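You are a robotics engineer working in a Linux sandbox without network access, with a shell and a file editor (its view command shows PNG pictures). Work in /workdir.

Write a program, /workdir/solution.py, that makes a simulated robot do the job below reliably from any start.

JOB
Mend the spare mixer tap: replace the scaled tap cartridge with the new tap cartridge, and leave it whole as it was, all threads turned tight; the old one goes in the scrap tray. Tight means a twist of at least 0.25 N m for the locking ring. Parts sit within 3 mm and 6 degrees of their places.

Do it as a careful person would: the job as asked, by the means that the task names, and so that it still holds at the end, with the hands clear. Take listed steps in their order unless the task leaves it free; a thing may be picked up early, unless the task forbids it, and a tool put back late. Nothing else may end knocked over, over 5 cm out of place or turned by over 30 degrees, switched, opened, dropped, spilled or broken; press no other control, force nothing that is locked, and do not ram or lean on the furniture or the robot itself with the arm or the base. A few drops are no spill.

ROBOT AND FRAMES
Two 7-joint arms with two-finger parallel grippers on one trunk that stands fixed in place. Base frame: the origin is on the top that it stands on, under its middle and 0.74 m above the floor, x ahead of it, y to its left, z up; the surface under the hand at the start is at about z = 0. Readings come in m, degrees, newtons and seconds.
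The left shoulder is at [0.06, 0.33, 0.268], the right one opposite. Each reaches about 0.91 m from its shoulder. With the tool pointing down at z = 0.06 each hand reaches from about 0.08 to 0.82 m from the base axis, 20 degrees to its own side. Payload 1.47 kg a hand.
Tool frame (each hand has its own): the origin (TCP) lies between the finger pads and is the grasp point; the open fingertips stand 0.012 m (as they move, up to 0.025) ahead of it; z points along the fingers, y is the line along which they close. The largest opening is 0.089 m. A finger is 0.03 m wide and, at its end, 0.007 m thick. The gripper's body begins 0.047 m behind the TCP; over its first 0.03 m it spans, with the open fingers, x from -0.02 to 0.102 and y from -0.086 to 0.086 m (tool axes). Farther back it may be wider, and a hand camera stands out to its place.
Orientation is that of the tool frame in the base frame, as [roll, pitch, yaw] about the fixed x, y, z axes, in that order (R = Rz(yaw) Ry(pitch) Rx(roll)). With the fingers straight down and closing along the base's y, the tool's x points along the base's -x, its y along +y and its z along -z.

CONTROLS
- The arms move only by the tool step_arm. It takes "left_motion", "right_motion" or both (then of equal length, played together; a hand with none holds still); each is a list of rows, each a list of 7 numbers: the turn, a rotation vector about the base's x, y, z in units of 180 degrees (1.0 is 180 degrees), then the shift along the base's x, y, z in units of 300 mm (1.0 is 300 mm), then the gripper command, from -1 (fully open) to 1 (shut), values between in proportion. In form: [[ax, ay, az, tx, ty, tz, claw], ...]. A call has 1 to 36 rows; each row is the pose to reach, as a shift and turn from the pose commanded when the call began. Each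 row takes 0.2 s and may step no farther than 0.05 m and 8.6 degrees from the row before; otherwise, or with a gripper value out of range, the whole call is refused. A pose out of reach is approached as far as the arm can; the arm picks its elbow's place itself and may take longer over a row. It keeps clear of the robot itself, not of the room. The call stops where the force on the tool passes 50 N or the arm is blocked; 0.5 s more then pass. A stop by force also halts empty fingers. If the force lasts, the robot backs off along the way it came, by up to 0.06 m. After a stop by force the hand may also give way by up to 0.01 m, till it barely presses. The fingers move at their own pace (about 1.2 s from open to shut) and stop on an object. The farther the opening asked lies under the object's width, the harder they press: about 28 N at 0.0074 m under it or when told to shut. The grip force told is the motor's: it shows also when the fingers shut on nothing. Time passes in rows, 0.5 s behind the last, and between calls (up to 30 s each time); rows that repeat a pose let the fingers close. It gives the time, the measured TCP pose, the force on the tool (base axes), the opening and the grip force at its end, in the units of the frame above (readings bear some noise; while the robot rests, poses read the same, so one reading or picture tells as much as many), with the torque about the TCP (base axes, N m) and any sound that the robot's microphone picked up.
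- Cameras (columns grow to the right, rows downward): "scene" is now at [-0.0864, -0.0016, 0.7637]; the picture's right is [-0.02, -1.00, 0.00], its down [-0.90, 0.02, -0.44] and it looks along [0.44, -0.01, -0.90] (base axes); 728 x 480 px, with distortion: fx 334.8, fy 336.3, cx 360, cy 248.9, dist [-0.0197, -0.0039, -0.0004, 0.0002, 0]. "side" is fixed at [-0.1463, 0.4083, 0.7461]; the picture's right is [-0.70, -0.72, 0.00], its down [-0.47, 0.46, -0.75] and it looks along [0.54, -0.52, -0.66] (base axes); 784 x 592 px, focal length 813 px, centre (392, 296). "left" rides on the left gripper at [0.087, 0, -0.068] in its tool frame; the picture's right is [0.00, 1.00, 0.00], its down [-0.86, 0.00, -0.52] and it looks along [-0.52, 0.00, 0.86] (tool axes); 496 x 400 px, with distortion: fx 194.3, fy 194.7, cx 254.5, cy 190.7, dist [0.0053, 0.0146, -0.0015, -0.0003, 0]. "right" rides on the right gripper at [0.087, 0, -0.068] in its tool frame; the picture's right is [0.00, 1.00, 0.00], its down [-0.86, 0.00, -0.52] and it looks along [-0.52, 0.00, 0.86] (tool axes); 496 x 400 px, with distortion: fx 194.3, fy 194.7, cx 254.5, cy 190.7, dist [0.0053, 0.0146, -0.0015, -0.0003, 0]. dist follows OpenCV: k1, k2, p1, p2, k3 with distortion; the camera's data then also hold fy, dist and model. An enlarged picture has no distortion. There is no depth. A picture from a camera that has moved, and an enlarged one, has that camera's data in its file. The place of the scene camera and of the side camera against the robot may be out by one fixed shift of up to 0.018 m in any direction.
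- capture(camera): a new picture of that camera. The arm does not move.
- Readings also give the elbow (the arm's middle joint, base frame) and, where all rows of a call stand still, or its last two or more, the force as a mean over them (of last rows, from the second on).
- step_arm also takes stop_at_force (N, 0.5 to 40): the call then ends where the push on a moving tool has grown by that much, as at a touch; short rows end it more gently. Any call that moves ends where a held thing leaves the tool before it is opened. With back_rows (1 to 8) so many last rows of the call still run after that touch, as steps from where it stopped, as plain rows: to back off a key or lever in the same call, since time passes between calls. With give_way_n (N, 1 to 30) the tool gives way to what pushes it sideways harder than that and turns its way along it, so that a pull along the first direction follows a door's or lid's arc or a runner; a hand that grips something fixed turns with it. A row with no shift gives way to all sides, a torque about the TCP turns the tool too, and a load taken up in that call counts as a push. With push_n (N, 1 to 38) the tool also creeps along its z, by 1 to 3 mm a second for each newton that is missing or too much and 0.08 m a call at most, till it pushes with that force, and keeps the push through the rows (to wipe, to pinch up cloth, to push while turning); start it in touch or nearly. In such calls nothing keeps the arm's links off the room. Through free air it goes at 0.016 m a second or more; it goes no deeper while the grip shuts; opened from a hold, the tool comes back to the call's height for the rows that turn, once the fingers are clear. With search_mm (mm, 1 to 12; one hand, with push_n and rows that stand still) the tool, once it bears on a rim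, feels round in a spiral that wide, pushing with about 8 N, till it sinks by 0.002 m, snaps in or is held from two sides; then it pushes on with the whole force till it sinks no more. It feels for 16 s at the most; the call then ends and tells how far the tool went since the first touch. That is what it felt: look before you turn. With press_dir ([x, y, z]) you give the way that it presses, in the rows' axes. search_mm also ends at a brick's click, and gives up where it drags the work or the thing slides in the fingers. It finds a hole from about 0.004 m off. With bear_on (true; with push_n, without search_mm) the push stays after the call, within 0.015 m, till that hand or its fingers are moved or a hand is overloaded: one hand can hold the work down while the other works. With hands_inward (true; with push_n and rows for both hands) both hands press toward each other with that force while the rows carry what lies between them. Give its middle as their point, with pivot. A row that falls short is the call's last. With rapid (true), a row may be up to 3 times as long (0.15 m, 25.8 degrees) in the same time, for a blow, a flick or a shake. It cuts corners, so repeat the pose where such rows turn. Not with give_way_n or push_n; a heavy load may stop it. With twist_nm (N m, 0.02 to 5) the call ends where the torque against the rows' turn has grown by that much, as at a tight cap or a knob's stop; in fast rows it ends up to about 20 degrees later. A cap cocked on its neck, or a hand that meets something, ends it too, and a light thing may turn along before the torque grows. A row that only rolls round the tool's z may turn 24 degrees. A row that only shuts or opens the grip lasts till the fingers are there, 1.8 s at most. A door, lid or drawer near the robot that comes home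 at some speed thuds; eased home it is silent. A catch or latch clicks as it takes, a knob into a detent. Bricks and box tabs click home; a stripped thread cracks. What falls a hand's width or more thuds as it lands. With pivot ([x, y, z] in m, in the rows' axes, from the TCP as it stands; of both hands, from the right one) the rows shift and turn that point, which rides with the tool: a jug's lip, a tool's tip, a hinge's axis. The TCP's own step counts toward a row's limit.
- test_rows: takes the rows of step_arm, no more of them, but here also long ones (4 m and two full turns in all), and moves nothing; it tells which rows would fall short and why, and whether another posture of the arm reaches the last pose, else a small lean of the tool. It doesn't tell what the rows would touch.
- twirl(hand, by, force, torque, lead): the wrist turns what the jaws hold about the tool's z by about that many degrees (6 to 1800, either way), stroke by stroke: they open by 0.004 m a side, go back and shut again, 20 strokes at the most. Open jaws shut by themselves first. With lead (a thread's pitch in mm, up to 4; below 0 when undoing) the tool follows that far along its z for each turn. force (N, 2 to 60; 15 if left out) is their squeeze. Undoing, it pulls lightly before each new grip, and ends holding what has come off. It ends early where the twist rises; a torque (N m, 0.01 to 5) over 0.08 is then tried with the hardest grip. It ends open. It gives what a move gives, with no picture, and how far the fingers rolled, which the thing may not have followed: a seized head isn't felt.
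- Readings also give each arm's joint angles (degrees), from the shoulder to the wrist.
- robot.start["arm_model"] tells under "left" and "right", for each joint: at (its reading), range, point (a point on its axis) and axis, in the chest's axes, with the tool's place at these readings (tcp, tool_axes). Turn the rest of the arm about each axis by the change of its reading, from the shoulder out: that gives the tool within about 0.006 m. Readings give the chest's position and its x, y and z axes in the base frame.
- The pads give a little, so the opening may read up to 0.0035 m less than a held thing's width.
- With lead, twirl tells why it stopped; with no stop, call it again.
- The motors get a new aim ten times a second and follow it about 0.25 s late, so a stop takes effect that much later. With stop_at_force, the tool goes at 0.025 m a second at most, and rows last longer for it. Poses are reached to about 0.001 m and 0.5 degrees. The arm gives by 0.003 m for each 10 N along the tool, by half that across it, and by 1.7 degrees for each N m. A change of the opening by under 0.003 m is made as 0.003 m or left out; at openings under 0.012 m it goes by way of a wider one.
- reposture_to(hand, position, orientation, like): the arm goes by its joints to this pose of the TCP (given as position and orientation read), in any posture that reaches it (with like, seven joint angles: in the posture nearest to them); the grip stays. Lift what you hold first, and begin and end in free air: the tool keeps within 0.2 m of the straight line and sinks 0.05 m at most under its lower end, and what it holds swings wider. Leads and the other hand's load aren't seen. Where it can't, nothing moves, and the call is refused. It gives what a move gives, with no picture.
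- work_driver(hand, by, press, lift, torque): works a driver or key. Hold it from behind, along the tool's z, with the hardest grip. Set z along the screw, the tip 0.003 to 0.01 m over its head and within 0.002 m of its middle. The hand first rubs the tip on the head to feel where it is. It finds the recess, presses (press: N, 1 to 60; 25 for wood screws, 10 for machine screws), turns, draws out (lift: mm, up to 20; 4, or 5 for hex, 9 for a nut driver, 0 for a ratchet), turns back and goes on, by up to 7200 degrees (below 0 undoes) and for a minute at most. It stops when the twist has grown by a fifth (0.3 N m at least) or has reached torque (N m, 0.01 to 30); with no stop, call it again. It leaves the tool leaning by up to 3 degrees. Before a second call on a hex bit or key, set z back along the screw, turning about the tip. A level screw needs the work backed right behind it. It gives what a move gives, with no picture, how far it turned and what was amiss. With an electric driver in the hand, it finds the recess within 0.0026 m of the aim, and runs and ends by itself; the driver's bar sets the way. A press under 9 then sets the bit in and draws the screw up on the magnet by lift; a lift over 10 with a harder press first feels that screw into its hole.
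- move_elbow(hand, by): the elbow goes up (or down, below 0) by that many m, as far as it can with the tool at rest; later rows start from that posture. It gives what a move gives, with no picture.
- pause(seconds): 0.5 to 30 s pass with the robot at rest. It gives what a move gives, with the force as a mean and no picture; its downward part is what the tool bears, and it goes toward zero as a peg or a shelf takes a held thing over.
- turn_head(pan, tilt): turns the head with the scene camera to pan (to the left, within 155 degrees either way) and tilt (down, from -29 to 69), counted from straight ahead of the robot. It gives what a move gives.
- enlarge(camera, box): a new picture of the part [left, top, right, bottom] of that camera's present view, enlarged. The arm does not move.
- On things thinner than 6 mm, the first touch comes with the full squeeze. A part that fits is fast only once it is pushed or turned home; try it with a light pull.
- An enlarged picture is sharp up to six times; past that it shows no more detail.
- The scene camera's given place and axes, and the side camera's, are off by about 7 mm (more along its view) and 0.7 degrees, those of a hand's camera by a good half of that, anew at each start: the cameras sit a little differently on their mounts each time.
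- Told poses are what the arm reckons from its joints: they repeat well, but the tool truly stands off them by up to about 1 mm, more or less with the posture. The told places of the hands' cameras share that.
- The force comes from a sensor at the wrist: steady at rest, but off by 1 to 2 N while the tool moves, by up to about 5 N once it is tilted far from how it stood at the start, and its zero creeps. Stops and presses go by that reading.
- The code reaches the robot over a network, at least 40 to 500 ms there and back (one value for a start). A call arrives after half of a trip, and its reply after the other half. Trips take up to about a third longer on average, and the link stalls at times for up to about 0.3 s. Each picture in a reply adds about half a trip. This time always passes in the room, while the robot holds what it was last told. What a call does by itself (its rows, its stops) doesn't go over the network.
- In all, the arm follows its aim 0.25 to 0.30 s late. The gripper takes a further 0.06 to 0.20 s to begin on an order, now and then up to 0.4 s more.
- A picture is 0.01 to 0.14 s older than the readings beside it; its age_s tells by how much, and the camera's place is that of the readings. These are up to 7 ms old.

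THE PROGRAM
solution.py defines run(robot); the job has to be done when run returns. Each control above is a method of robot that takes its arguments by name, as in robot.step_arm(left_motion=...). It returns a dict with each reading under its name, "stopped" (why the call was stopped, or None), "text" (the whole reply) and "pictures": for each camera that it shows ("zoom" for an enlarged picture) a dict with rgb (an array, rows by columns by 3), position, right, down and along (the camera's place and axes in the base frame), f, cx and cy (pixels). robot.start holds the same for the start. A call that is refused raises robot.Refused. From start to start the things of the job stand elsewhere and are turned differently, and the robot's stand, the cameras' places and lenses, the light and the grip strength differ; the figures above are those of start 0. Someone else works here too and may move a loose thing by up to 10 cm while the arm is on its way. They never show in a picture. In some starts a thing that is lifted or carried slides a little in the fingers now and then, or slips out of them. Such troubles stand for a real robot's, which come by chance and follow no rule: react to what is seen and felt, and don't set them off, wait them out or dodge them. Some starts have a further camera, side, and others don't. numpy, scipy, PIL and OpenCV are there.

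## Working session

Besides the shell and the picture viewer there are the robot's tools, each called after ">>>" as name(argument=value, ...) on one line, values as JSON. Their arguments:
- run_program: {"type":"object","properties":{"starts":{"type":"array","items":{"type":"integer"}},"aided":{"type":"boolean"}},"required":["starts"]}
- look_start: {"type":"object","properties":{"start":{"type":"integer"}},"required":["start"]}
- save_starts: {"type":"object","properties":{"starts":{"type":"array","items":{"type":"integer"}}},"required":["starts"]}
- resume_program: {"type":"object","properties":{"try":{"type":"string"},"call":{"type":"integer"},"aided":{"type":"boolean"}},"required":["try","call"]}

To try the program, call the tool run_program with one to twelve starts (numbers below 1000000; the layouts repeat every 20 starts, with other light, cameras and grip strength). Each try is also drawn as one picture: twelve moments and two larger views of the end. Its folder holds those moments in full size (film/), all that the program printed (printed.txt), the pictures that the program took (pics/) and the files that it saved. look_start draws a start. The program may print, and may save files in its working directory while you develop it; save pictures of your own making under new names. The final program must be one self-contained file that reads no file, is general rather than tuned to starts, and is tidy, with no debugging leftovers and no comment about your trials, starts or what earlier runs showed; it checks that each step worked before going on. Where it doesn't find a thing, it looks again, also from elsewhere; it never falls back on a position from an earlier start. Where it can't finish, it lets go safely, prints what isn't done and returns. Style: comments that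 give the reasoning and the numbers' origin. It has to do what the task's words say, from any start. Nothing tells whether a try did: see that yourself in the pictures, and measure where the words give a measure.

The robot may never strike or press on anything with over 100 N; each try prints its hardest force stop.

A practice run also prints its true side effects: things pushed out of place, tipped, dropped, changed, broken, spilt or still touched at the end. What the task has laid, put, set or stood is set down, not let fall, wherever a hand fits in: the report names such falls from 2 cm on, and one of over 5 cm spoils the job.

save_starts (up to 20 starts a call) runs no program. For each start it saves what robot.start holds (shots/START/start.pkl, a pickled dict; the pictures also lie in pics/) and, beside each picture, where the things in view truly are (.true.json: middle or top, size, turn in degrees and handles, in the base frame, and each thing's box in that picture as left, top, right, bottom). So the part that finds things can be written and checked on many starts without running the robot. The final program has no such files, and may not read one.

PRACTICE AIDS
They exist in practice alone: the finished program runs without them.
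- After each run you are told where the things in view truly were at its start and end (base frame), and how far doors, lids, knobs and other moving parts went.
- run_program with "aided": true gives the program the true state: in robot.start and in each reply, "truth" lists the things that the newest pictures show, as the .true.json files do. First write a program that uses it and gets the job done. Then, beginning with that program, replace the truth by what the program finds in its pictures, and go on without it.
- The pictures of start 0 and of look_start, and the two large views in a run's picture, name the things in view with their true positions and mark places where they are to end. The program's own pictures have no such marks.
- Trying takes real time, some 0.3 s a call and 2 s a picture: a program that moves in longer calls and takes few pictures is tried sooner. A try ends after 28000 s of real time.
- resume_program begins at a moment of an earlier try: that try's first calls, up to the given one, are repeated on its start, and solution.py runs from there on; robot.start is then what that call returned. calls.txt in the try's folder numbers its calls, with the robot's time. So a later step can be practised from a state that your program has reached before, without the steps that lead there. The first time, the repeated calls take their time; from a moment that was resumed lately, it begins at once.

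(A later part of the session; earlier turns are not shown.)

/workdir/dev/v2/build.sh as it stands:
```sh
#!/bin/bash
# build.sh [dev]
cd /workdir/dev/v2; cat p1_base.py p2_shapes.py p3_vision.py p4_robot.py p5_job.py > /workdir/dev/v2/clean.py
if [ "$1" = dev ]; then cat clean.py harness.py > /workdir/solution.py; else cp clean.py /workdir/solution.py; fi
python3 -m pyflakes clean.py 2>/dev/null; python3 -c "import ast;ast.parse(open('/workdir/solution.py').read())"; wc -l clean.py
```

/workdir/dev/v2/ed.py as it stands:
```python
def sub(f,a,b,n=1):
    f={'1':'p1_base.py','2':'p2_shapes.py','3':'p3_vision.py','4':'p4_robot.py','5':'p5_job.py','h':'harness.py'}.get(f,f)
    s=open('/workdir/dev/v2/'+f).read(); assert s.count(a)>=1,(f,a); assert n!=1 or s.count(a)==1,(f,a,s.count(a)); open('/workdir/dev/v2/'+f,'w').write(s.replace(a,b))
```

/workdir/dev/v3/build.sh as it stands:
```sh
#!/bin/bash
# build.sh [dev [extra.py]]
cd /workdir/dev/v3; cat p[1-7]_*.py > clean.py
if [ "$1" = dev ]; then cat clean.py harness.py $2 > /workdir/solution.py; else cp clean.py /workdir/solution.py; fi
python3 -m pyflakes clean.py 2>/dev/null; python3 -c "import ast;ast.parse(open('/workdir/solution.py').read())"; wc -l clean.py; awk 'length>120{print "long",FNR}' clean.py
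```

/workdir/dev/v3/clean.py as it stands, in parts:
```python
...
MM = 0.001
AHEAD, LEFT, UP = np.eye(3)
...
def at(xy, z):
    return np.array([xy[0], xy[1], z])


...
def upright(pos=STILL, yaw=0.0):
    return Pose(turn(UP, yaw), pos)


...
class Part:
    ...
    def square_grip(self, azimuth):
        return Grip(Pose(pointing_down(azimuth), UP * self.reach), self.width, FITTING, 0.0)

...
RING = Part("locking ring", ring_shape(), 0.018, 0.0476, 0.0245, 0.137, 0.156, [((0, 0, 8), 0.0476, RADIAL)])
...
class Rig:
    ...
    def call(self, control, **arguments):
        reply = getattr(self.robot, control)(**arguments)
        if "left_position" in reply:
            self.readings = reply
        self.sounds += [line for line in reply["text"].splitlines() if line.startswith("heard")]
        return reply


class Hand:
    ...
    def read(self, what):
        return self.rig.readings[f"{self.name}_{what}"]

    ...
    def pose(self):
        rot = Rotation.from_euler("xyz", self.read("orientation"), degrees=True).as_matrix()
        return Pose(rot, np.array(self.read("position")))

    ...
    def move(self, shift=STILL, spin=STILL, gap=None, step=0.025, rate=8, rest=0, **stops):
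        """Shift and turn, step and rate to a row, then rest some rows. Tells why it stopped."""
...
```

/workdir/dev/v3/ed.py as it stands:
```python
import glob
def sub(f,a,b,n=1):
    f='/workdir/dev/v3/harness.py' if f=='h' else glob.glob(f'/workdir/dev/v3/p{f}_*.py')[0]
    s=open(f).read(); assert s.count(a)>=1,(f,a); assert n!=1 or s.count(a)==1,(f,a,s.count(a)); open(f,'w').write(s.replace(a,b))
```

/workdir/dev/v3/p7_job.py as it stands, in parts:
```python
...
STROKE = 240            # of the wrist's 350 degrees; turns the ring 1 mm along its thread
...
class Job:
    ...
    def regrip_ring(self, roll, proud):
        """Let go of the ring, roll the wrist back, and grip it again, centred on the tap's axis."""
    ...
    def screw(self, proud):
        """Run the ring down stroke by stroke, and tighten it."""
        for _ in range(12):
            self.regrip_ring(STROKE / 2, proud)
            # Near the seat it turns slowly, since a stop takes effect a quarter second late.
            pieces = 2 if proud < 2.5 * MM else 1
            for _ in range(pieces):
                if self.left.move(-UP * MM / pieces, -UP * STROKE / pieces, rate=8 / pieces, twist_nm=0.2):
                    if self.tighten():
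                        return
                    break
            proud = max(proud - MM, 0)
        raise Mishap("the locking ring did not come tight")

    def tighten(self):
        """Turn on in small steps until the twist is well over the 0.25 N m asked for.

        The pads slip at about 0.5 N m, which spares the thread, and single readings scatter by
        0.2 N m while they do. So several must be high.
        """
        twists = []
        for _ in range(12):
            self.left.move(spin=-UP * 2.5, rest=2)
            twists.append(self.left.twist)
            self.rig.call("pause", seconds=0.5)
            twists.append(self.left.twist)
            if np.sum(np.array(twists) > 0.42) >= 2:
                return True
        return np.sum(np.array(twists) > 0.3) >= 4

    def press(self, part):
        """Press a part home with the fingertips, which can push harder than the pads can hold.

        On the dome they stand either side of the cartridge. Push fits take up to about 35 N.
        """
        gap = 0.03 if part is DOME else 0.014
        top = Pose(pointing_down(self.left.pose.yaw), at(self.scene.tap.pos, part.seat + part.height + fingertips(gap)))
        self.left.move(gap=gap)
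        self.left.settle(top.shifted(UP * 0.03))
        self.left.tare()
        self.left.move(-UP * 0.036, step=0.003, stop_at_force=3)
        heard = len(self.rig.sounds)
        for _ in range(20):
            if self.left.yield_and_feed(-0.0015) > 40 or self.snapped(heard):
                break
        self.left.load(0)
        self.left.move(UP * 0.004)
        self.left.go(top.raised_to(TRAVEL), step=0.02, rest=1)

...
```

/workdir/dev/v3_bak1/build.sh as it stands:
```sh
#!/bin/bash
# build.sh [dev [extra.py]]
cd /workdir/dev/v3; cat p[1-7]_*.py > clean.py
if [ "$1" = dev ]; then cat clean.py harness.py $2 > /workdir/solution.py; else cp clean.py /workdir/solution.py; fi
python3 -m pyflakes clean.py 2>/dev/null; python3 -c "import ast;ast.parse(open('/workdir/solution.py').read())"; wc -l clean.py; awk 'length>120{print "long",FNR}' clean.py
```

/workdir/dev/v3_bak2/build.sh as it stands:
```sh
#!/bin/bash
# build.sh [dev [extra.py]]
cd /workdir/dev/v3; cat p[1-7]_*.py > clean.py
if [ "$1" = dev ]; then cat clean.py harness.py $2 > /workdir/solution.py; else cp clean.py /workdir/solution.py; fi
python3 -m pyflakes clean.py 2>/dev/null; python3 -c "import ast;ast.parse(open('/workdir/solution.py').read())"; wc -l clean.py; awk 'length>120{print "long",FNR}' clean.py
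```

```bash
cd /workdir/runs; sed -n '/ bring(locking ring/,/!! 323/p' 028_start52/log.txt | sed 's/^ *//' | cut -c1-118 | head -70; sed -n '/!! 323/,/ screw(/p' 028_start52/log.txt | grep -v '^ *\. ' | sed 's/^ *//' | cut -c1-150 | head -60
```

```text
287 bring(locking ring)
. 289 l (128.5,125.4,250.0|56.5,179.7) F=[0.3, 0.7, -0.9] T=0.00 g=0.048 t=541.8 q=[-92, 57, 168, 155, -10, 81, 140]
. 290 l (128.7,125.6,249.8|56.6,179.4) F=[-0.3, 0.5, -0.9] T=0.00 g=0.048 t=542.8 q=[-90, 57, 167, 155, -11, 82, 141]
. 291 l (128.7,125.6,249.8|56.6,179.4) F=[-0.4, 0.7, -0.9] T=0.00 g=0.048 t=544.0 q=[-90, 57, 167, 155, -11, 82, 141]
291 measure_tap()
~ v0292 search <(180.1,91.4,0.0|-95.1,0.0) s=0.44> 2nd 0.15 0.4s
-> View (180.1,91.4,0.0|-95.1,0.0)
. 293 l (180.3,91.2,249.8|56.5,179.5) F=[-0.1, 0.0, -0.9] T=-0.01 g=0.048 t=546.4 q=[-86, 47, 157, 149, -18, 76, 138]
293 measure_in_hand()
~ v0294 search <(180.0,89.6,224.4|146.5,2.1) s=0.63> 2nd 0.39 0.2s
~ v0294 refine <(180.0,89.7,224.4|146.5,2.0) s=0.63>
-> True (180.0,89.7,224.4|146.5,2.0)
. 295 l (179.2,92.9,250.8|56.6,178.0) F=[0.0, 0.3, -0.8] T=0.00 g=0.048 t=548.3 q=[-86, 46, 158, 148, -18, 78, 139]
. 296 l (180.2,92.0,249.2|56.2,177.9) F=[0.0, 0.4, -1.2] T=0.00 g=0.048 t=549.5 q=[-86, 46, 157, 148, -18, 78, 139]
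. 297 l (180.2,92.0,250.8|56.8,177.9) F=[0.0, -0.1, -1.3] T=-0.01 g=0.048 t=550.7 q=[-86, 46, 157, 148, -18, 78, 139]
. 298 l (179.5,92.7,185.2|56.2,177.9) F=[-0.3, -0.1, -0.6] T=-0.01 g=0.048 t=554.2 q=[-87, 43, 154, 157, -21, 66, 139]
. 299 l (179.4,92.6,185.4|56.2,177.9) F=[-0.1, 0.0, -0.6] T=-0.02 g=0.048 t=555.6 q=[-87, 43, 154, 157, -21, 66, 139]
299 start_thread()
299 push(locking ring,5)
. 300 l (179.6,92.6,183.1|56.2,177.9) F=[0.0, 0.0, 0.0] T=0.02 g=0.048 t=557.1 q=[-87, 43, 154, 157, -21, 66, 139]
. 301 l (179.5,92.7,181.0|56.2,177.9) F=[0.0, 0.1, -0.3] T=0.02 g=0.048 t=558.5 q=[-87, 43, 154, 157, -21, 65, 139]
. 302 l (179.6,92.5,179.1|56.2,177.9) F=[0.5, -0.3, 1.4] T=0.02 g=0.048 t=559.9 q=[-87, 43, 154, 158, -22, 65, 139]
. 303 l (179.7,92.2,179.0|56.2,178.0) F=[-0.4, 1.5, 4.8] T=0.00 g=0.048 t=561.4 q=[-87, 43, 154, 158, -22, 65, 139]
. 304 l (179.8,91.6,178.1|56.2,178.1) F=[-0.4, 1.0, 7.0] T=0.00 g=0.048 t=562.8 q=[-87, 43, 154, 158, -22, 65, 139]
304 measure_in_hand()
~ v0305 search <(180.4,91.4,153.7|146.2,1.9) s=0.69> 2nd 0.38 0.2s
~ v0305 refine <(180.4,91.4,153.7|146.2,2.0) s=0.69>
-> True (179.9,90.8,152.7|146.2,0.2)
. 306 l (179.3,92.0,177.5|71.3,178.0) F=[0.2, 2.0, 4.5] T=0.00 g=0.048 t=564.8 q=[-90, 42, 156, 158, -19, 64, 152]
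. 307 l (179.2,91.4,177.2|56.4,178.3) F=[-0.5, -1.5, 4.0] T=0.04 g=0.048 t=566.0 q=[-87, 43, 154, 158, -21, 64, 139]
. 308 l (179.3,91.9,177.5|56.3,178.2) F=[0.3, -0.7, 3.1] T=0.01 g=0.048 t=567.5 q=[-87, 43, 154, 158, -21, 64, 139]
308 push(locking ring,5)
. 309 l (179.3,91.5,177.0|56.3,178.3) F=[-0.3, 1.0, 6.0] T=-0.01 g=0.048 t=569.0 q=[-87, 43, 153, 158, -21, 64, 139]
309 measure_in_hand()
~ v0310 search <(179.3,90.7,152.8|146.2,8.0) s=0.67> 2nd 0.36 0.2s
~ v0310 refine <(179.3,90.7,152.8|146.2,7.9) s=0.67>
-> True (179.3,90.6,152.8|146.2,8.0)
. 311 l (178.6,90.6,176.5|71.0,178.0) F=[-3.1, -1.6, 4.5] T=-0.01 g=0.0476 t=570.9 q=[-90, 41, 156, 158, -19, 64, 152]
. 312 l (179.1,90.8,176.6|56.2,178.2) F=[-0.2, -1.3, 4.1] T=0.04 g=0.0476 t=572.1 q=[-86, 43, 153, 158, -22, 64, 140]
. 313 l (179.1,90.8,176.6|56.2,178.2) F=[-0.5, -0.9, 4.4] T=0.02 g=0.0476 t=573.6 q=[-86, 43, 153, 158, -22, 64, 140]
313 push(locking ring,5)
. 314 l (179.1,90.9,176.6|56.2,178.2) F=[-0.6, 0.1, 6.4] T=0.02 g=0.0476 t=575.1 q=[-86, 43, 153, 158, -22, 64, 140]
314 measure_in_hand()
~ v0315 search <(179.1,90.3,152.5|146.1,8.4) s=0.66> 2nd 0.00 0.2s
~ v0315 refine <(179.2,90.3,152.5|146.1,8.3) s=0.66>
-> True (179.1,90.1,152.4|146.1,7.9)
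. 316 l (178.4,90.3,175.8|71.3,178.4) F=[-4.4, -1.3, 6.1] T=-0.02 g=0.0476 t=577.0 q=[-90, 41, 156, 158, -19, 63, 152]
. 317 l (178.6,90.1,175.9|56.4,178.4) F=[-4.3, -3.7, 5.8] T=0.04 g=0.0476 t=578.2 q=[-86, 43, 152, 158, -22, 64, 140]
. 318 l (178.4,90.3,175.8|56.4,178.2) F=[-0.7, -1.5, 4.2] T=0.02 g=0.0476 t=579.6 q=[-87, 42, 154, 158, -21, 64, 139]
318 push(locking ring,5)
. 319 l (178.2,90.2,175.7|56.4,178.2) F=[-1.3, -0.9, 6.3] T=0.01 g=0.0476 t=581.1 q=[-87, 42, 154, 158, -21, 64, 139]
319 measure_in_hand()
~ v0320 search <(178.3,89.3,151.6|146.3,9.6) s=0.69> 2nd 0.36 0.2s
~ v0320 refine <(178.3,89.3,151.6|146.3,9.6) s=0.69>
-> True (178.2,89.4,151.5|146.3,7.9)
. 321 l (178.2,89.8,175.3|70.9,177.9) F=[-0.9, -0.2, 6.1] T=-0.02 g=0.0476 t=583.0 q=[-89, 41, 156, 158, -19, 64, 152]
. 322 l (178.2,89.5,175.0|56.3,178.1) F=[-3.6, -0.9, 6.9] T=0.05 g=0.0476 t=584.2 q=[-86, 42, 153, 158, -22, 64, 140]
. 323 l (178.1,89.7,175.0|56.3,178.1) F=[-0.4, -1.2, 4.1] T=0.02 g=0.0476 t=585.6 q=[-86, 42, 153, 158, -22, 64, 140]
!! 323 Mishap: the locking ring did not come down to its thread | at (178.1,89.7,175.0|56.3,178.1) gap 0.0476
382 bring(locking ring)
. 384 l (133.0,121.8,249.4|56.7,179.8) F=[0.7, 0.1, -0.1] T=0.01 g=0.048 t=699.1 q=[-86, 56, 163, 154, -14, 82, 144]
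. 385 l (132.9,121.4,249.6|56.6,179.8) F=[0.6, 0.5, -0.4] T=0.00 g=0.048 t=700.3 q=[-86, 56, 163, 154, -14, 82, 144]
385 measure_tap()
~ v0386 search <(180.6,90.3,0.0|-93.8,0.0) s=0.44> 2nd 0.15 0.4s
-> View (180.6,90.3,0.0|-93.8,0.0)
. 387 l (181.7,90.4,250.2|57.1,179.8) F=[0.0, -0.2, -0.7] T=-0.01 g=0.048 t=702.9 q=[-85, 47, 156, 148, -18, 77, 139]
387 measure_in_hand()
~ v0388 search <(182.0,90.9,225.6|-33.2,3.3) s=0.59> 2nd 0.37 0.3s
~ v0388 refine <(182.0,90.9,225.6|-33.2,3.3) s=0.59>
-> True (181.8,91.0,225.6|-33.2,3.1)
!! 323 Mishap: the locking ring did not come down to its thread | at (178.1,89.7,175.0|56.3,178.1) gap 0.0476
323 regroup(locking ring)
324 l.get_clear()
324 l.let_go()
328 let_tap_go()
328 r.get_clear()
328 find_part(locking ring,[0.178, 0.09, 0.175])
328 find_tap()
328 seek(tap,Shape,[11],[0.18, 0.091, 0.0],0.27,0.006)
~ v0333 search <(179.6,89.2,0.0|-93.6,0.0) s=0.47> 2nd 0.23 1.4s
~ v0334 refine <(182.8,89.2,0.0|-95.5,0.0) s=0.48>
-> (182.8,89.2,0.0|-95.5,0.0)
->  (182.8,89.2,0.0|-95.5,0.0)
337 examine_tap(locking ring)
~ v0338 search <(179.1,89.4,149.7|-151.9,7.1) s=0.62> 2nd 0.33 1.1s
~ v0338 search <(179.9,90.1,149.0|-95.5,0.0) s=0.44> 2nd 0.00 0.2s
-> [<(179.1,89.4,149.7|-151.9,7.1) s=0.62>,False]
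->  FOUND locking ring (179.1,89.4,149.7|-151.9,7.1)
338 put_on(locking ring)
338 fetch(locking ring)
338 pick_up(locking ring)
338 hold_tap()
347 measure_spout()
~ v0348 refine <(185.1,91.6,0.0|-93.8,0.0) s=0.55>
->  (182.8,89.2,0.0|-93.8,0.0)
351 l.choose([1286],Room,0.065)
-> <(180.6,92.1,174.0|-61.5,172.9) w=48 use=0 c=0.03>
355 measure_loose(locking ring)
~ v0356 search <(178.9,90.7,143.5|-151.3,1.9) s=0.53> 2nd 0.44 0.2s
-> (178.9,90.7,143.5|-151.3,1.9)
356 l.close_on(locking ring,(178.9,90.7,143.5|-151.3,1.9),<(178.1,90.9,168.0|-61.3,178.1) w=48 use=0 c=0.03>)
360 pull(locking ring)
370 let_tap_go()
# 382 move_elbow ['right hand out of reach, approached as far as the arm can: row 1']
382 bring(locking ring)
385 measure_tap()
~ v0386 search <(180.6,90.3,0.0|-93.8,0.0) s=0.44> 2nd 0.15 0.4s
-> View (180.6,90.3,0.0|-93.8,0.0)
387 measure_in_hand()
~ v0388 search <(182.0,90.9,225.6|-33.2,3.3) s=0.59> 2nd 0.37 0.3s
~ v0388 refine <(182.0,90.9,225.6|-33.2,3.3) s=0.59>
-> True (181.8,91.0,225.6|-33.2,3.1)
393 start_thread()
393 push(locking ring,5)
398 measure_in_hand()
~ v0399 search <(180.2,89.8,153.0|-33.3,1.5) s=0.61> 2nd 0.48 0.2s
~ v0399 refine <(180.2,89.8,153.0|-33.3,1.5) s=0.61>
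-> True (179.9,90.0,153.0|-33.3,1.5)
402 push(locking ring,5)
407 measure_in_hand()
~ v0408 search <(179.4,90.2,144.9|-33.1,0.8) s=0.56> 2nd 0.32 0.2s
~ v0408 refine <(179.5,90.2,144.9|-33.1,0.8) s=0.55>
-> True (179.0,90.3,144.5|-33.1,1.9)
409 screw(0.006)
```

```bash
cd /workdir/runs; sed -n '/ bring(tap handle/,$p' 028_start62/log.txt | sed 's/^ *//' | cut -c1-112 | head -80
```

```text
413 bring(tap handle)
. 415 l (207.3,83.7,249.5|-93.9,179.9) F=[-0.2, 0.2, -1.0] T=0.00 g=0.0441 t=769.9 q=[36, -40, 18, 146, 12, 73, 
. 416 l (207.6,84.0,249.5|-93.8,180.0) F=[0.0, 0.3, -0.9] T=0.00 g=0.0441 t=771.1 q=[36, -40, 18, 146, 12, 73, -
416 measure_tap()
~ v0417 search <(267.9,79.9,0.0|-108.9,0.0) s=0.49> 2nd 0.00 0.6s
-> View (267.9,79.9,0.0|-108.9,0.0)
417 measure_spout()
~ v0418 refine <(268.0,79.6,-0.0|-108.6,0.0) s=0.57>
->  (267.9,79.9,0.0|-108.6,0.0)
. 419 l (267.9,79.7,250.2|-93.9,179.4) F=[0.0, 0.2, -0.8] T=0.00 g=0.0441 t=774.2 q=[32, -30, 15, 140, 9, 69, -5
419 measure_in_hand()
~ v0420 search <(267.1,79.9,224.8|-108.3,0.1) s=0.80> 2nd 0.26 0.5s
~ v0420 refine <(267.1,79.9,224.8|-108.3,0.1) s=0.80>
-> True (268.1,80.0,224.6|-108.9,0.2)
. 421 l (267.3,79.6,217.8|-93.4,179.4) F=[0.0, 0.2, -0.6] T=0.00 g=0.0441 t=777.4 q=[32, -29, 16, 145, 9, 64, -5
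. 422 l (267.3,79.7,217.4|-93.4,179.4) F=[-0.2, 0.2, -1.0] T=-0.01 g=0.0441 t=778.7 q=[32, -29, 16, 145, 9, 64, 
422 push(tap handle,20)
. 423 l (267.5,79.6,215.5|-93.4,179.4) F=[0.3, -0.1, 0.2] T=0.01 g=0.0441 t=780.1 q=[32, -29, 16, 145, 9, 63, -5
. 424 l (267.7,79.7,213.4|-93.4,179.4) F=[0.4, -0.1, 0.2] T=0.01 g=0.0441 t=781.4 q=[32, -29, 16, 146, 9, 63, -5
. 425 l (267.5,79.7,211.5|-93.4,179.4) F=[0.2, -0.1, 0.2] T=0.00 g=0.0441 t=782.8 q=[32, -29, 16, 146, 9, 62, -5
. 426 l (267.7,79.8,210.1|-93.4,179.4) F=[0.4, 0.2, 1.1] T=0.01 g=0.0441 t=784.2 q=[32, -29, 16, 146, 9, 62, -51
. 427 l (268.0,79.9,207.6|-93.4,179.4) F=[1.9, 0.7, 0.1] T=0.01 g=0.0441 t=785.5 q=[32, -28, 16, 146, 9, 62, -51
. 428 l (268.0,80.0,205.8|-93.4,179.4) F=[0.6, 0.2, 0.1] T=0.01 g=0.0441 t=786.9 q=[32, -28, 16, 146, 9, 61, -51
. 429 l (268.0,79.9,203.2|-93.4,179.4) F=[0.3, 0.1, 0.2] T=0.00 g=0.0441 t=788.2 q=[32, -28, 16, 147, 9, 61, -51
. 430 l (268.1,79.9,202.0|-93.4,179.4) F=[0.2, -0.2, 0.3] T=0.00 g=0.0441 t=789.6 q=[32, -28, 16, 147, 9, 61, -5
. 431 l (268.3,79.8,199.3|-93.4,179.4) F=[0.2, 0.0, 0.1] T=0.00 g=0.0441 t=790.9 q=[32, -28, 16, 147, 9, 60, -51
. 432 l (268.4,79.7,197.9|-93.4,179.4) F=[0.2, -0.1, 0.2] T=0.00 g=0.0441 t=792.3 q=[32, -28, 16, 147, 9, 60, -5
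. 433 l (267.9,80.1,195.5|-93.4,179.5) F=[2.5, 1.2, 0.1] T=0.00 g=0.0441 t=793.6 q=[32, -28, 16, 148, 9, 59, -51
. 434 l (268.4,79.8,193.5|-93.4,179.4) F=[1.3, -0.2, 0.2] T=0.00 g=0.0441 t=795.0 q=[32, -27, 16, 148, 9, 59, -5
. 435 l (268.4,79.7,193.1|-93.4,179.6) F=[-0.5, 0.4, 3.5] T=0.00 g=0.0441 t=796.4 q=[32, -27, 16, 148, 9, 59, -5
. 436 l (268.4,79.7,193.0|-93.4,179.5) F=[-2.0, 2.4, 8.2] T=0.00 g=0.0441 t=797.8 q=[32, -27, 16, 148, 9, 59, -5
. 437 l (268.5,79.7,193.0|-93.4,179.6) F=[-3.9, 4.2, 12.7] T=0.01 g=0.0441 t=799.2 q=[32, -27, 16, 148, 9, 59, -
. 438 l (268.5,80.0,192.9|-93.4,179.5) F=[-2.1, 3.2, 15.2] T=0.01 g=0.0441 t=800.6 q=[32, -28, 16, 148, 9, 59, -
. 439 l (268.5,80.1,192.9|-93.4,179.3) F=[-3.8, 2.4, 18.4] T=0.01 g=0.0441 t=802.0 q=[33, -28, 16, 148, 9, 58, -
. 440 l (268.4,79.8,191.4|-93.5,179.2) F=[-1.6, 2.5, 18.7] T=-0.05 g=0.0441 t=803.4 q=[33, -28, 16, 148, 10, 58,
. 441 l (268.3,79.6,189.7|-93.5,179.2) F=[-1.6, 2.5, 18.5] T=-0.05 g=0.0437 t=804.7 q=[33, -28, 16, 149, 10, 58,
. 442 l (268.5,79.6,187.7|-93.5,179.1) F=[-1.2, 0.3, 18.1] T=-0.05 g=0.0437 t=806.1 q=[33, -28, 16, 149, 10, 57,
442 l.let_go()
. 443 l (268.2,79.8,187.8|-93.4,179.1) F=[3.1, -2.5, 10.4] T=0.00 g=0.0437 t=807.5 q=[33, -28, 16, 149, 10, 57, 
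. 444 l (268.1,79.9,187.9|-93.4,179.1) F=[3.8, -3.2, 4.9] T=0.00 g=0.0437 t=808.8 q=[33, -28, 16, 149, 10, 57, -
. 445 l (268.3,80.0,188.1|-93.4,179.2) F=[2.7, -4.4, 1.9] T=0.00 g=0.0437 t=810.2 q=[33, -28, 16, 149, 10, 57, -
. 446 l (268.3,79.8,188.1|-93.4,179.3) F=[2.0, -2.2, 2.4] T=0.00 g=0.0437 t=811.6 q=[33, -27, 16, 149, 10, 58, -
. 447 l (267.6,80.5,187.2|-93.4,179.3) F=[0.1, 0.1, 1.3] T=0.00 g=0.0619 t=812.9 q=[33, -27, 16, 148, 9, 58, -51
. 448 l (268.4,80.7,251.8|-93.4,179.3) F=[0.1, -0.1, 1.0] T=0.00 g=0.0619 t=814.7 q=[32, -30, 15, 140, 8, 70, -5
448 press(tap handle)
. 449 l (268.4,80.6,251.6|-93.4,179.3) F=[0.3, 0.1, 0.9] T=0.00 g=0.0144 t=816.4 q=[32, -30, 15, 140, 8, 70, -51
. 450 l (267.3,80.7,251.6|-93.4,179.7) F=[0.3, 0.1, 1.0] T=0.00 g=0.0144 t=817.5 q=[32, -31, 15, 140, 8, 70, -51
. 451 l (268.2,79.9,252.5|-93.4,179.7) F=[0.0, 0.0, 1.0] T=0.00 g=0.0144 t=818.7 q=[32, -31, 15, 140, 8, 70, -51
. 452 l (268.3,79.6,251.0|-93.3,179.7) F=[0.1, 0.1, 1.1] T=0.00 g=0.0144 t=819.9 q=[32, -30, 15, 140, 8, 70, -50
. 453 l (268.2,79.2,223.8|-93.4,179.8) F=[-0.3, 0.0, 0.7] T=-0.01 g=0.0144 t=822.9 q=[33, -29, 16, 144, 8, 65, -
# 453 step_arm ["stopped in row 11 (left hand): the force on the tool changed by as much as was asked; the comma
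. 454 l (268.3,79.2,223.8|-93.4,179.8) F=[0.0, 0.3, 2.5] T=-0.01 g=0.0144 t=824.2 q=[33, -29, 16, 144, 8, 65, -5
. 455 l (268.3,79.1,223.7|-93.4,179.9) F=[-1.8, 2.4, 6.8] T=-0.01 g=0.0144 t=825.6 q=[33, -29, 16, 144, 8, 64, -
. 456 l (268.5,79.3,223.7|-93.4,179.9) F=[-2.0, 0.6, 8.1] T=0.00 g=0.0144 t=826.9 q=[33, -29, 16, 144, 8, 64, -5
. 457 l (268.4,79.3,223.6|-93.4,179.8) F=[-0.9, 1.7, 11.3] T=0.00 g=0.0144 t=828.3 q=[33, -29, 16, 144, 8, 64, -
. 458 l (268.4,79.3,223.6|-93.4,179.8) F=[-1.8, 2.3, 13.4] T=-0.01 g=0.0144 t=829.6 q=[33, -29, 16, 144, 8, 64, 
. 459 l (268.5,79.3,223.5|-93.3,179.8) F=[-3.0, 4.1, 17.6] T=0.00 g=0.0144 t=831.0 q=[33, -29, 16, 144, 8, 64, -
. 460 l (268.3,79.3,223.5|-93.4,179.7) F=[-1.4, 1.9, 17.9] T=0.00 g=0.0144 t=832.4 q=[33, -30, 16, 144, 8, 64, -
. 461 l (268.3,79.3,223.5|-93.4,179.7) F=[-2.1, 3.4, 21.6] T=0.00 g=0.0144 t=833.7 q=[33, -30, 16, 144, 8, 64, -
. 462 l (268.3,79.4,223.4|-93.4,179.6) F=[-2.6, 1.6, 23.0] T=0.00 g=0.0144 t=835.1 q=[33, -30, 16, 144, 8, 64, -
. 463 l (265.1,79.5,221.9|-93.5,179.9) F=[-9.0, 3.5, 26.5] T=-0.03 g=0.0068 t=837.2 q=[33, -30, 16, 145, 9, 64, 
# 463 step_arm ['heard: snap']
. 464 l (265.5,79.6,221.7|-93.6,179.3) F=[-1.8, -2.4, 15.5] T=0.05 g=0.0141 t=839.1 q=[33, -30, 16, 145, 9, 64, 
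. 465 l (264.4,80.1,222.1|-93.3,179.5) F=[0.0, -4.6, 8.0] T=-0.02 g=0.0137 t=840.5 q=[33, -30, 16, 145, 9, 64, -
. 466 l (264.8,80.3,222.2|-93.2,179.8) F=[-0.3, -2.8, 5.1] T=0.01 g=0.0133 t=841.8 q=[33, -30, 16, 145, 9, 64, -
. 467 l (264.4,80.4,222.2|-93.2,179.8) F=[0.8, -1.1, 3.6] T=0.00 g=0.0133 t=843.2 q=[33, -30, 16, 145, 9, 64, -5
. 468 l (264.2,81.4,224.6|-93.2,179.9) F=[0.0, 0.1, 0.2] T=0.00 g=0.0137 t=844.1 q=[33, -30, 16, 145, 8, 65, -50
. 469 l (268.2,80.4,250.1|-93.7,179.9) F=[0.2, 0.0, -0.3] T=0.00 g=0.0137 t=845.5 q=[33, -31, 15, 141, 8, 69, -5
469 check_seated(tap handle)
. 470 l (267.8,80.2,249.7|-93.7,179.9) F=[0.0, 0.0, -0.1] T=0.00 g=0.0619 t=847.5 q=[33, -30, 15, 141, 8, 69, -5
470 measure_on_tap(tap handle)
470 measure_tap()
~ v0471 search <(267.8,80.1,0.0|-108.6,0.0) s=0.19> 2nd 0.10 0.5s
-> View (267.8,80.1,0.0|-108.6,0.0)
~ v0471 search <(267.8,80.1,166.3|-105.5,0.0) s=0.84> 2nd 0.00 1.0s
-> (267.8,80.1,166.3|-105.5,0.0)
471 measure_spout()
~ v0472 refine <(267.9,80.0,0.0|-108.9,0.0) s=0.59>
->  (267.8,80.1,0.0|-108.9,0.0)
472 wind_up()
```

```bash
cd /workdir/dev/v3 && cat > e1.py <<'E'
from ed import sub
s=open('p7_job.py').read()
a=s.index('    def tighten(self):'); b=s.index('    def press(self, part):')
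s=s[:a]+'''    def tighten(self, proud):
        """Turn on till the pads slip; tells whether the twist was well over the 0.25 N m asked for.

        Their hold rises and falls over the ring's facets, which are 24 degrees apart, so they are
        taken over more than one. It peaks at about 0.5 N m, and that spares the thread. Single
        readings scatter by 0.2 N m meanwhile, so it is the mean of three that counts.
        """
        self.regrip_ring(-STROKE / 4, proud)
        twists = []
        for _ in range(16):
            self.left.move(spin=-UP * 2.5)
            twists.append(self.left.twist)
        return np.convolve(twists, np.ones(3) / 3).max() > 0.38

'''+s[b:]
s=s.replace('''                    if self.tighten():
''','''                    if self.tighten(max(proud - MM, 0)):
''')
open('p7_job.py','w').write(s)
E
python3 e1.py; cat > tt.py <<'E'

def _run(robot):
    job=Job(robot); L=job.left
    def ring():
        r=job.rig.call('capture',camera='left'); t={x['name']:x for x in r.get('truth') or []}
        return [t[n].get('yaw') if n in t else None for n in('locking ring','spare mixer tap')]
    job.scene.tap=upright(at(L.pose.pos,0),-100); L.grip=RING.square_grip(0); print('force',L.read('finger_force'),ring())
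    mv=L.move; tw=[]
    def m(*a,**k):
        r=mv(*a,**k); tw.append(round(L.twist,2)); return r
    L.move=m
    for k in range(4):
        del tw[:]; r=job.tighten(0); print(r,tw[-16:],np.convolve(tw[-16:],np.ones(3)/3).max().round(2),ring(),job.rig.sounds)
E
./build.sh dev tt.py; cd /workdir/runs; for d in 028_start62 028_start52 028_start58; do grep -oE '[0-9]+ tighten' $d/log.txt; done
```

```text
2000 clean.py
341 tighten
446 tighten
339 tighten
```

>>> resume_program(try="027_start51", call=331, aided=true)

```text
start 51: the program ran to its end; ended at 626 s after 0 calls; force stops 0; side effects: tap nut is still touched; picture: runs/030_start51/film.png
truly, at the start (base frame, m): spare mixer tap middle [0.168, 0.056, 0.074], turned -107.0 degrees; new tap cartridge middle [0.333, 0.225, 0.042], turned -93.0 degrees; dome cover middle [0.177, 0.085, 0.148], turned -107.0 degrees; tap handle middle [0.167, 0.053, 0.182], turned -107.0 degrees; scrap tray top [0.28, -0.213, 0.004], turned -99.0 degrees; leaflet middle [0.549, -0.033, 0.133], turned -82.0 degrees; parts tray middle [0.281, 0.283, 0.006], turned -93.0 degrees; scrap tray middle [0.28, -0.213, 0.006], turned -99.0 degrees
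truly, at the end (base frame, m): spare mixer tap middle [0.169, 0.057, 0.074], turned -108.0 degrees; new tap cartridge middle [0.178, 0.085, 0.15], turned -144.0 degrees; locking ring middle [0.178, 0.085, 0.146], turned -119.0 degrees; dome cover middle [0.45, 0.39, 0.014], turned -150.0 degrees; tap handle middle [0.443, 0.24, 0.016], turned -119.0 degrees; scaled tap cartridge middle [0.281, -0.211, 0.042], turned 177.0 degrees; scrap tray top [0.28, -0.213, 0.004], turned -99.0 degrees; parts tray middle [0.281, 0.283, 0.006], turned -93.0 degrees; scrap tray middle [0.28, -0.213, 0.006], turned -99.0 degrees; leaflet middle [0.549, -0.033, 0.133], turned -82.0 degrees
ion.py", line 2091, in _run
    job=Job(robot); L=job.left
  File "solution.py", line 2082, in _i
    def _i(self,robot): _init(self,robot); _J.append(self)
                        ~~~~~^^^^^^^^^^^^
  File "solution.py", line 1457, in __init__
    self.scout = Scout(self.rig, self.scene, self.left, self.clear_view)
                 ~~~~~^^^^^^^^^^^^^^^^^^^^^^^^^^^^^^^^^^^^^^^^^^^^^^^^^^
  File "solution.py", line 1157, in __init__
    self.eyes = Eyes(rig, left)
                ~~~~^^^^^^^^^^^
  File "solution.py", line 824, in __init__
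    self.wide = {name: rig.readings["pictures"][name] for name in ("scene", "left")}
                       ~~~~~~~~~~~~~~~~~~~~~~~~^^^^^^
KeyError: 'scene'
```

```bash
cd /workdir/dev/v3 && sed -i 's/^    job=Job(robot); L=job.left/    robot.start["pictures"]={n:robot.capture(camera=n)["pictures"][n] for n in("scene","left")}\n    job=Job(robot); L=job.left/' tt.py && ./build.sh dev tt.py
```

```text
2000 clean.py
```

>>> resume_program(try="027_start51", call=331, aided=true)

```text
start 51: the program ran to its end; ended at 713 s after 87 calls; force stops 0; side effects: tap nut is still touched; picture: runs/031_start51/film.png
truly, at the start (base frame, m): spare mixer tap middle [0.168, 0.056, 0.074], turned -107.0 degrees; new tap cartridge middle [0.333, 0.225, 0.042], turned -93.0 degrees; dome cover middle [0.177, 0.085, 0.148], turned -107.0 degrees; tap handle middle [0.167, 0.053, 0.182], turned -107.0 degrees; scrap tray top [0.28, -0.213, 0.004], turned -99.0 degrees; leaflet middle [0.549, -0.033, 0.133], turned -82.0 degrees; parts tray middle [0.281, 0.283, 0.006], turned -93.0 degrees; scrap tray middle [0.28, -0.213, 0.006], turned -99.0 degrees
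truly, at the end (base frame, m): spare mixer tap middle [0.169, 0.057, 0.074], turned -108.0 degrees; new tap cartridge middle [0.178, 0.085, 0.15], turned -145.0 degrees; locking ring middle [0.178, 0.085, 0.146], turned -131.0 degrees; dome cover middle [0.45, 0.39, 0.014], turned -150.0 degrees; tap handle middle [0.443, 0.24, 0.016], turned -119.0 degrees; scaled tap cartridge middle [0.281, -0.211, 0.042], turned 177.0 degrees; scrap tray top [0.28, -0.213, 0.004], turned -99.0 degrees; parts tray middle [0.281, 0.283, 0.006], turned -93.0 degrees; scrap tray middle [0.28, -0.213, 0.006], turned -99.0 degrees; leaflet middle [0.549, -0.033, 0.133], turned -82.0 degrees
force 27.5 [-118.0, -108.0]
True [np.float64(0.22), np.float64(0.34), np.float64(0.48), np.float64(0.58), np.float64(0.69), np.float64(0.78), np.float64(0.86), np.float64(0.6), np.float64(0.54), np.float64(0.48), np.float64(0.43), np.float64(0.38), np.float64(0.31), np.float64(0.2), np.float64(0.54), np.float64(0.6)] 0.78 [-128.0, -108.0] []
True [np.float64(0.52), np.float64(0.45), np.float64(0.4), np.float64(0.34), np.float64(0.21), np.float64(0.26), np.float64(0.69), np.float64(0.66), np.float64(0.57), np.float64(0.54), np.float64(0.47), np.float64(0.39), np.float64(0.35), np.float64(0.22), np.float64(0.21), np.float64(0.5)] 0.64 [-129.0, -108.0] []
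True [np.float64(0.53), np.float64(0.48), np.float64(0.42), np.float64(0.36), np.float64(0.22), np.float64(0.18), np.float64(0.53), np.float64(0.61), np.float64(0.63), np.float64(0.54), np.float64(0.47), np.float64(0.44), np.float64(0.37), np.float64(0.22), np.float64(0.2), np.float64(0.54)] 0.59 [-130.0, -108.0] []
True [np.float64(0.56), np.float64(0.47), np.float64(0.45), np.float64(0.36), np.float64(0.33), np.float64(0.17), np.float64(0.39), np.float64(0.66), np.float64(0.59), np.float64(0.56), np.float64(0.52), np.float64(0.47), np.float64(0.39), np.float64(0.34), np.float64(0.19), np.float64(0.22)] 0.6 [-131.0, -108.0] []
```

>>> resume_program(try="028_start52", call=446, aided=true)

```text
start 52: the program ran to its end; ended at 941 s after 87 calls; force stops 0; side effects: tap nut is still touched; picture: runs/032_start52/film.png
truly, at the start (base frame, m): spare mixer tap middle [0.173, 0.06, 0.074], turned -97.0 degrees; new tap cartridge middle [0.357, 0.219, 0.042], turned -89.0 degrees; dome cover middle [0.177, 0.09, 0.148], turned -97.0 degrees; tap handle middle [0.173, 0.057, 0.182], turned -97.0 degrees; scrap tray top [0.278, -0.205, 0.004], turned -88.0 degrees; leaflet middle [0.544, 0.043, 0.133], turned -82.0 degrees; parts tray middle [0.301, 0.273, 0.006], turned -89.0 degrees; scrap tray middle [0.278, -0.205, 0.006], turned -88.0 degrees
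truly, at the end (base frame, m): spare mixer tap middle [0.175, 0.062, 0.074], turned -98.0 degrees; new tap cartridge middle [0.179, 0.091, 0.15], turned -125.0 degrees; locking ring middle [0.179, 0.092, 0.146], turned -117.0 degrees; dome cover middle [0.452, 0.37, 0.014], turned -91.0 degrees; tap handle middle [0.307, 0.462, 0.016], turned 178.0 degrees; scaled tap cartridge middle [0.28, -0.201, 0.042], turned 150.0 degrees; scrap tray top [0.278, -0.205, 0.004], turned -88.0 degrees; parts tray middle [0.301, 0.273, 0.006], turned -89.0 degrees; scrap tray middle [0.278, -0.205, 0.006], turned -88.0 degrees; leaflet middle [0.544, 0.043, 0.133], turned -82.0 degrees
force 27.7 [-104.0, -98.0]
True [np.float64(0.36), np.float64(0.49), np.float64(0.45), np.float64(0.4), np.float64(0.34), np.float64(0.16), np.float64(0.19), np.float64(0.56), np.float64(0.66), np.float64(0.76), np.float64(0.63), np.float64(0.54), np.float64(0.48), np.float64(0.44), np.float64(0.4), np.float64(0.33)] 0.68 [-112.0, -98.0] []
True [np.float64(0.81), np.float64(0.68), np.float64(0.62), np.float64(0.54), np.float64(0.49), np.float64(0.33), np.float64(0.38), np.float64(0.24), np.float64(0.17), np.float64(0.53), np.float64(0.62), np.float64(0.6), np.float64(0.55), np.float64(0.48), np.float64(0.4), np.float64(0.4)] 0.7 [-114.0, -98.0] []
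True [np.float64(0.56), np.float64(0.66), np.float64(0.63), np.float64(0.56), np.float64(0.47), np.float64(0.45), np.float64(0.36), np.float64(0.3), np.float64(0.21), np.float64(0.42), np.float64(0.63), np.float64(0.62), np.float64(0.58), np.float64(0.51), np.float64(0.47), np.float64(0.4)] 0.62 [-116.0, -98.0] []
True [np.float64(0.31), np.float64(0.69), np.float64(0.63), np.float64(0.6), np.float64(0.55), np.float64(0.44), np.float64(0.42), np.float64(0.36), np.float64(0.17), np.float64(0.23), np.float64(0.63), np.float64(0.69), np.float64(0.58), np.float64(0.51), np.float64(0.48), np.float64(0.43)] 0.64 [-117.0, -98.0] []
```

>>> resume_program(try="028_start58", call=339, aided=true)

```text
start 58: the program ran to its end; ended at 719 s after 87 calls; force stops 0; side effects: tap nut is still touched; picture: runs/033_start58/film.png
truly, at the start (base frame, m): spare mixer tap middle [0.267, 0.063, 0.074], turned -85.0 degrees; new tap cartridge middle [0.408, 0.251, 0.042], turned -89.0 degrees; dome cover middle [0.264, 0.093, 0.148], turned -85.0 degrees; tap handle middle [0.267, 0.06, 0.182], turned -85.0 degrees; scrap tray top [0.335, -0.161, 0.004], turned -94.0 degrees; parts tray middle [0.353, 0.305, 0.006], turned -89.0 degrees; leaflet middle [0.599, -0.014, 0.133], turned -97.0 degrees; scrap tray middle [0.335, -0.161, 0.006], turned -94.0 degrees
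truly, at the end (base frame, m): spare mixer tap middle [0.266, 0.063, 0.074], turned -85.0 degrees; new tap cartridge middle [0.262, 0.094, 0.15], turned -127.0 degrees; locking ring middle [0.263, 0.093, 0.146], turned -84.0 degrees; dome cover middle [0.42, 0.149, 0.014], turned 121.0 degrees; tap handle middle [0.362, 0.309, 0.02], turned -88.0 degrees; scaled tap cartridge middle [0.335, -0.16, 0.042], turned -149.0 degrees; scrap tray top [0.335, -0.161, 0.004], turned -94.0 degrees; parts tray middle [0.353, 0.305, 0.006], turned -89.0 degrees; scrap tray middle [0.335, -0.161, 0.006], turned -94.0 degrees; leaflet middle [0.599, -0.014, 0.133], turned -97.0 degrees
force 26.8 [-67.0, -84.0]
True [np.float64(0.24), np.float64(0.23), np.float64(0.42), np.float64(0.46), np.float64(0.4), np.float64(0.33), np.float64(0.21), np.float64(0.19), np.float64(0.56), np.float64(0.63), np.float64(0.77), np.float64(0.81), np.float64(0.65), np.float64(0.58), np.float64(0.51), np.float64(0.39)] 0.74 [-81.0, -84.0] []
True [np.float64(0.23), np.float64(0.46), np.float64(0.66), np.float64(0.68), np.float64(0.59), np.float64(0.5), np.float64(0.49), np.float64(0.4), np.float64(0.34), np.float64(0.25), np.float64(0.22), np.float64(0.39), np.float64(0.7), np.float64(0.59), np.float64(0.56), np.float64(0.48)] 0.64 [-82.0, -85.0] []
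True [np.float64(0.23), np.float64(0.17), np.float64(0.42), np.float64(0.63), np.float64(0.61), np.float64(0.51), np.float64(0.5), np.float64(0.43), np.float64(0.37), np.float64(0.3), np.float64(0.2), np.float64(0.45), np.float64(0.67), np.float64(0.62), np.float64(0.55), np.float64(0.5)] 0.61 [-83.0, -85.0] []
True [np.float64(0.34), np.float64(0.2), np.float64(0.43), np.float64(0.6), np.float64(0.63), np.float64(0.57), np.float64(0.48), np.float64(0.47), np.float64(0.41), np.float64(0.33), np.float64(0.21), np.float64(0.23), np.float64(0.47), np.float64(0.65), np.float64(0.6), np.float64(0.54)] 0.6 [-84.0, -85.0] []
```

```bash
cd /workdir/dev/v3 && cat > e1.py <<'E'
s=open('p7_job.py').read()
a=s.index('    def tighten(self, proud):'); b=s.index('    def press(self, part):')
s=s[:a]+'''    def tighten(self, proud):
        """Turn on to twice the 0.25 N m asked for; tells whether the twist came well over that.

        The pads slip at 0.2 to 0.8 N m as they pass over the ring's facets, which are 22.5 degrees
        apart, so the hand turns by up to 40. The sensor chatters, so a mean of three readings counts.
        """
        self.regrip_ring(-STROKE / 4, proud)
        twists, best = [0, 0], 0
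        while len(twists) < 18 and best < 0.5:
            self.left.move(spin=-UP * 2.5)
            twists.append(self.left.twist)
            best = max(best, np.mean(twists[-3:]))
        return best > 0.36

'''+s[b:]
open('p7_job.py','w').write(s)
E
python3 e1.py; ./build.sh dev drops.py; cat drops.py | head -14
```

```text
2000 clean.py

# ---- practice only: let each part fall once on purpose, to exercise the recovery
_RNG=[None]; _TODO=[]; _rise=Arm.rise
def _drop(self,height=TRAVEL):
    if self.held in _TODO and self.name=='left' and self.pose.pos[2]<height-0.03:
        part=self.held; _TODO.remove(part); r=_RNG[0]
        up=r.uniform(0.03,0.15); side=r.normal(0,0.004,2)
        self.go(Pose(turn(heading(r.uniform(0,360)),abs(r.normal(0,12))*(up>0.05))@self.pose.rot,self.pose.pos+UP*up+at(side,0)*(up>0.05)),step=0.015)
        _log(f'DROP {part.name} from {up:.3f}')
        self.move(gap=min(self.grip.width+0.03,OPEN)); self.move(gap=0)
        self.check_hold()
    _rise(self,height)
Arm.rise=_drop
def _run(robot):
```

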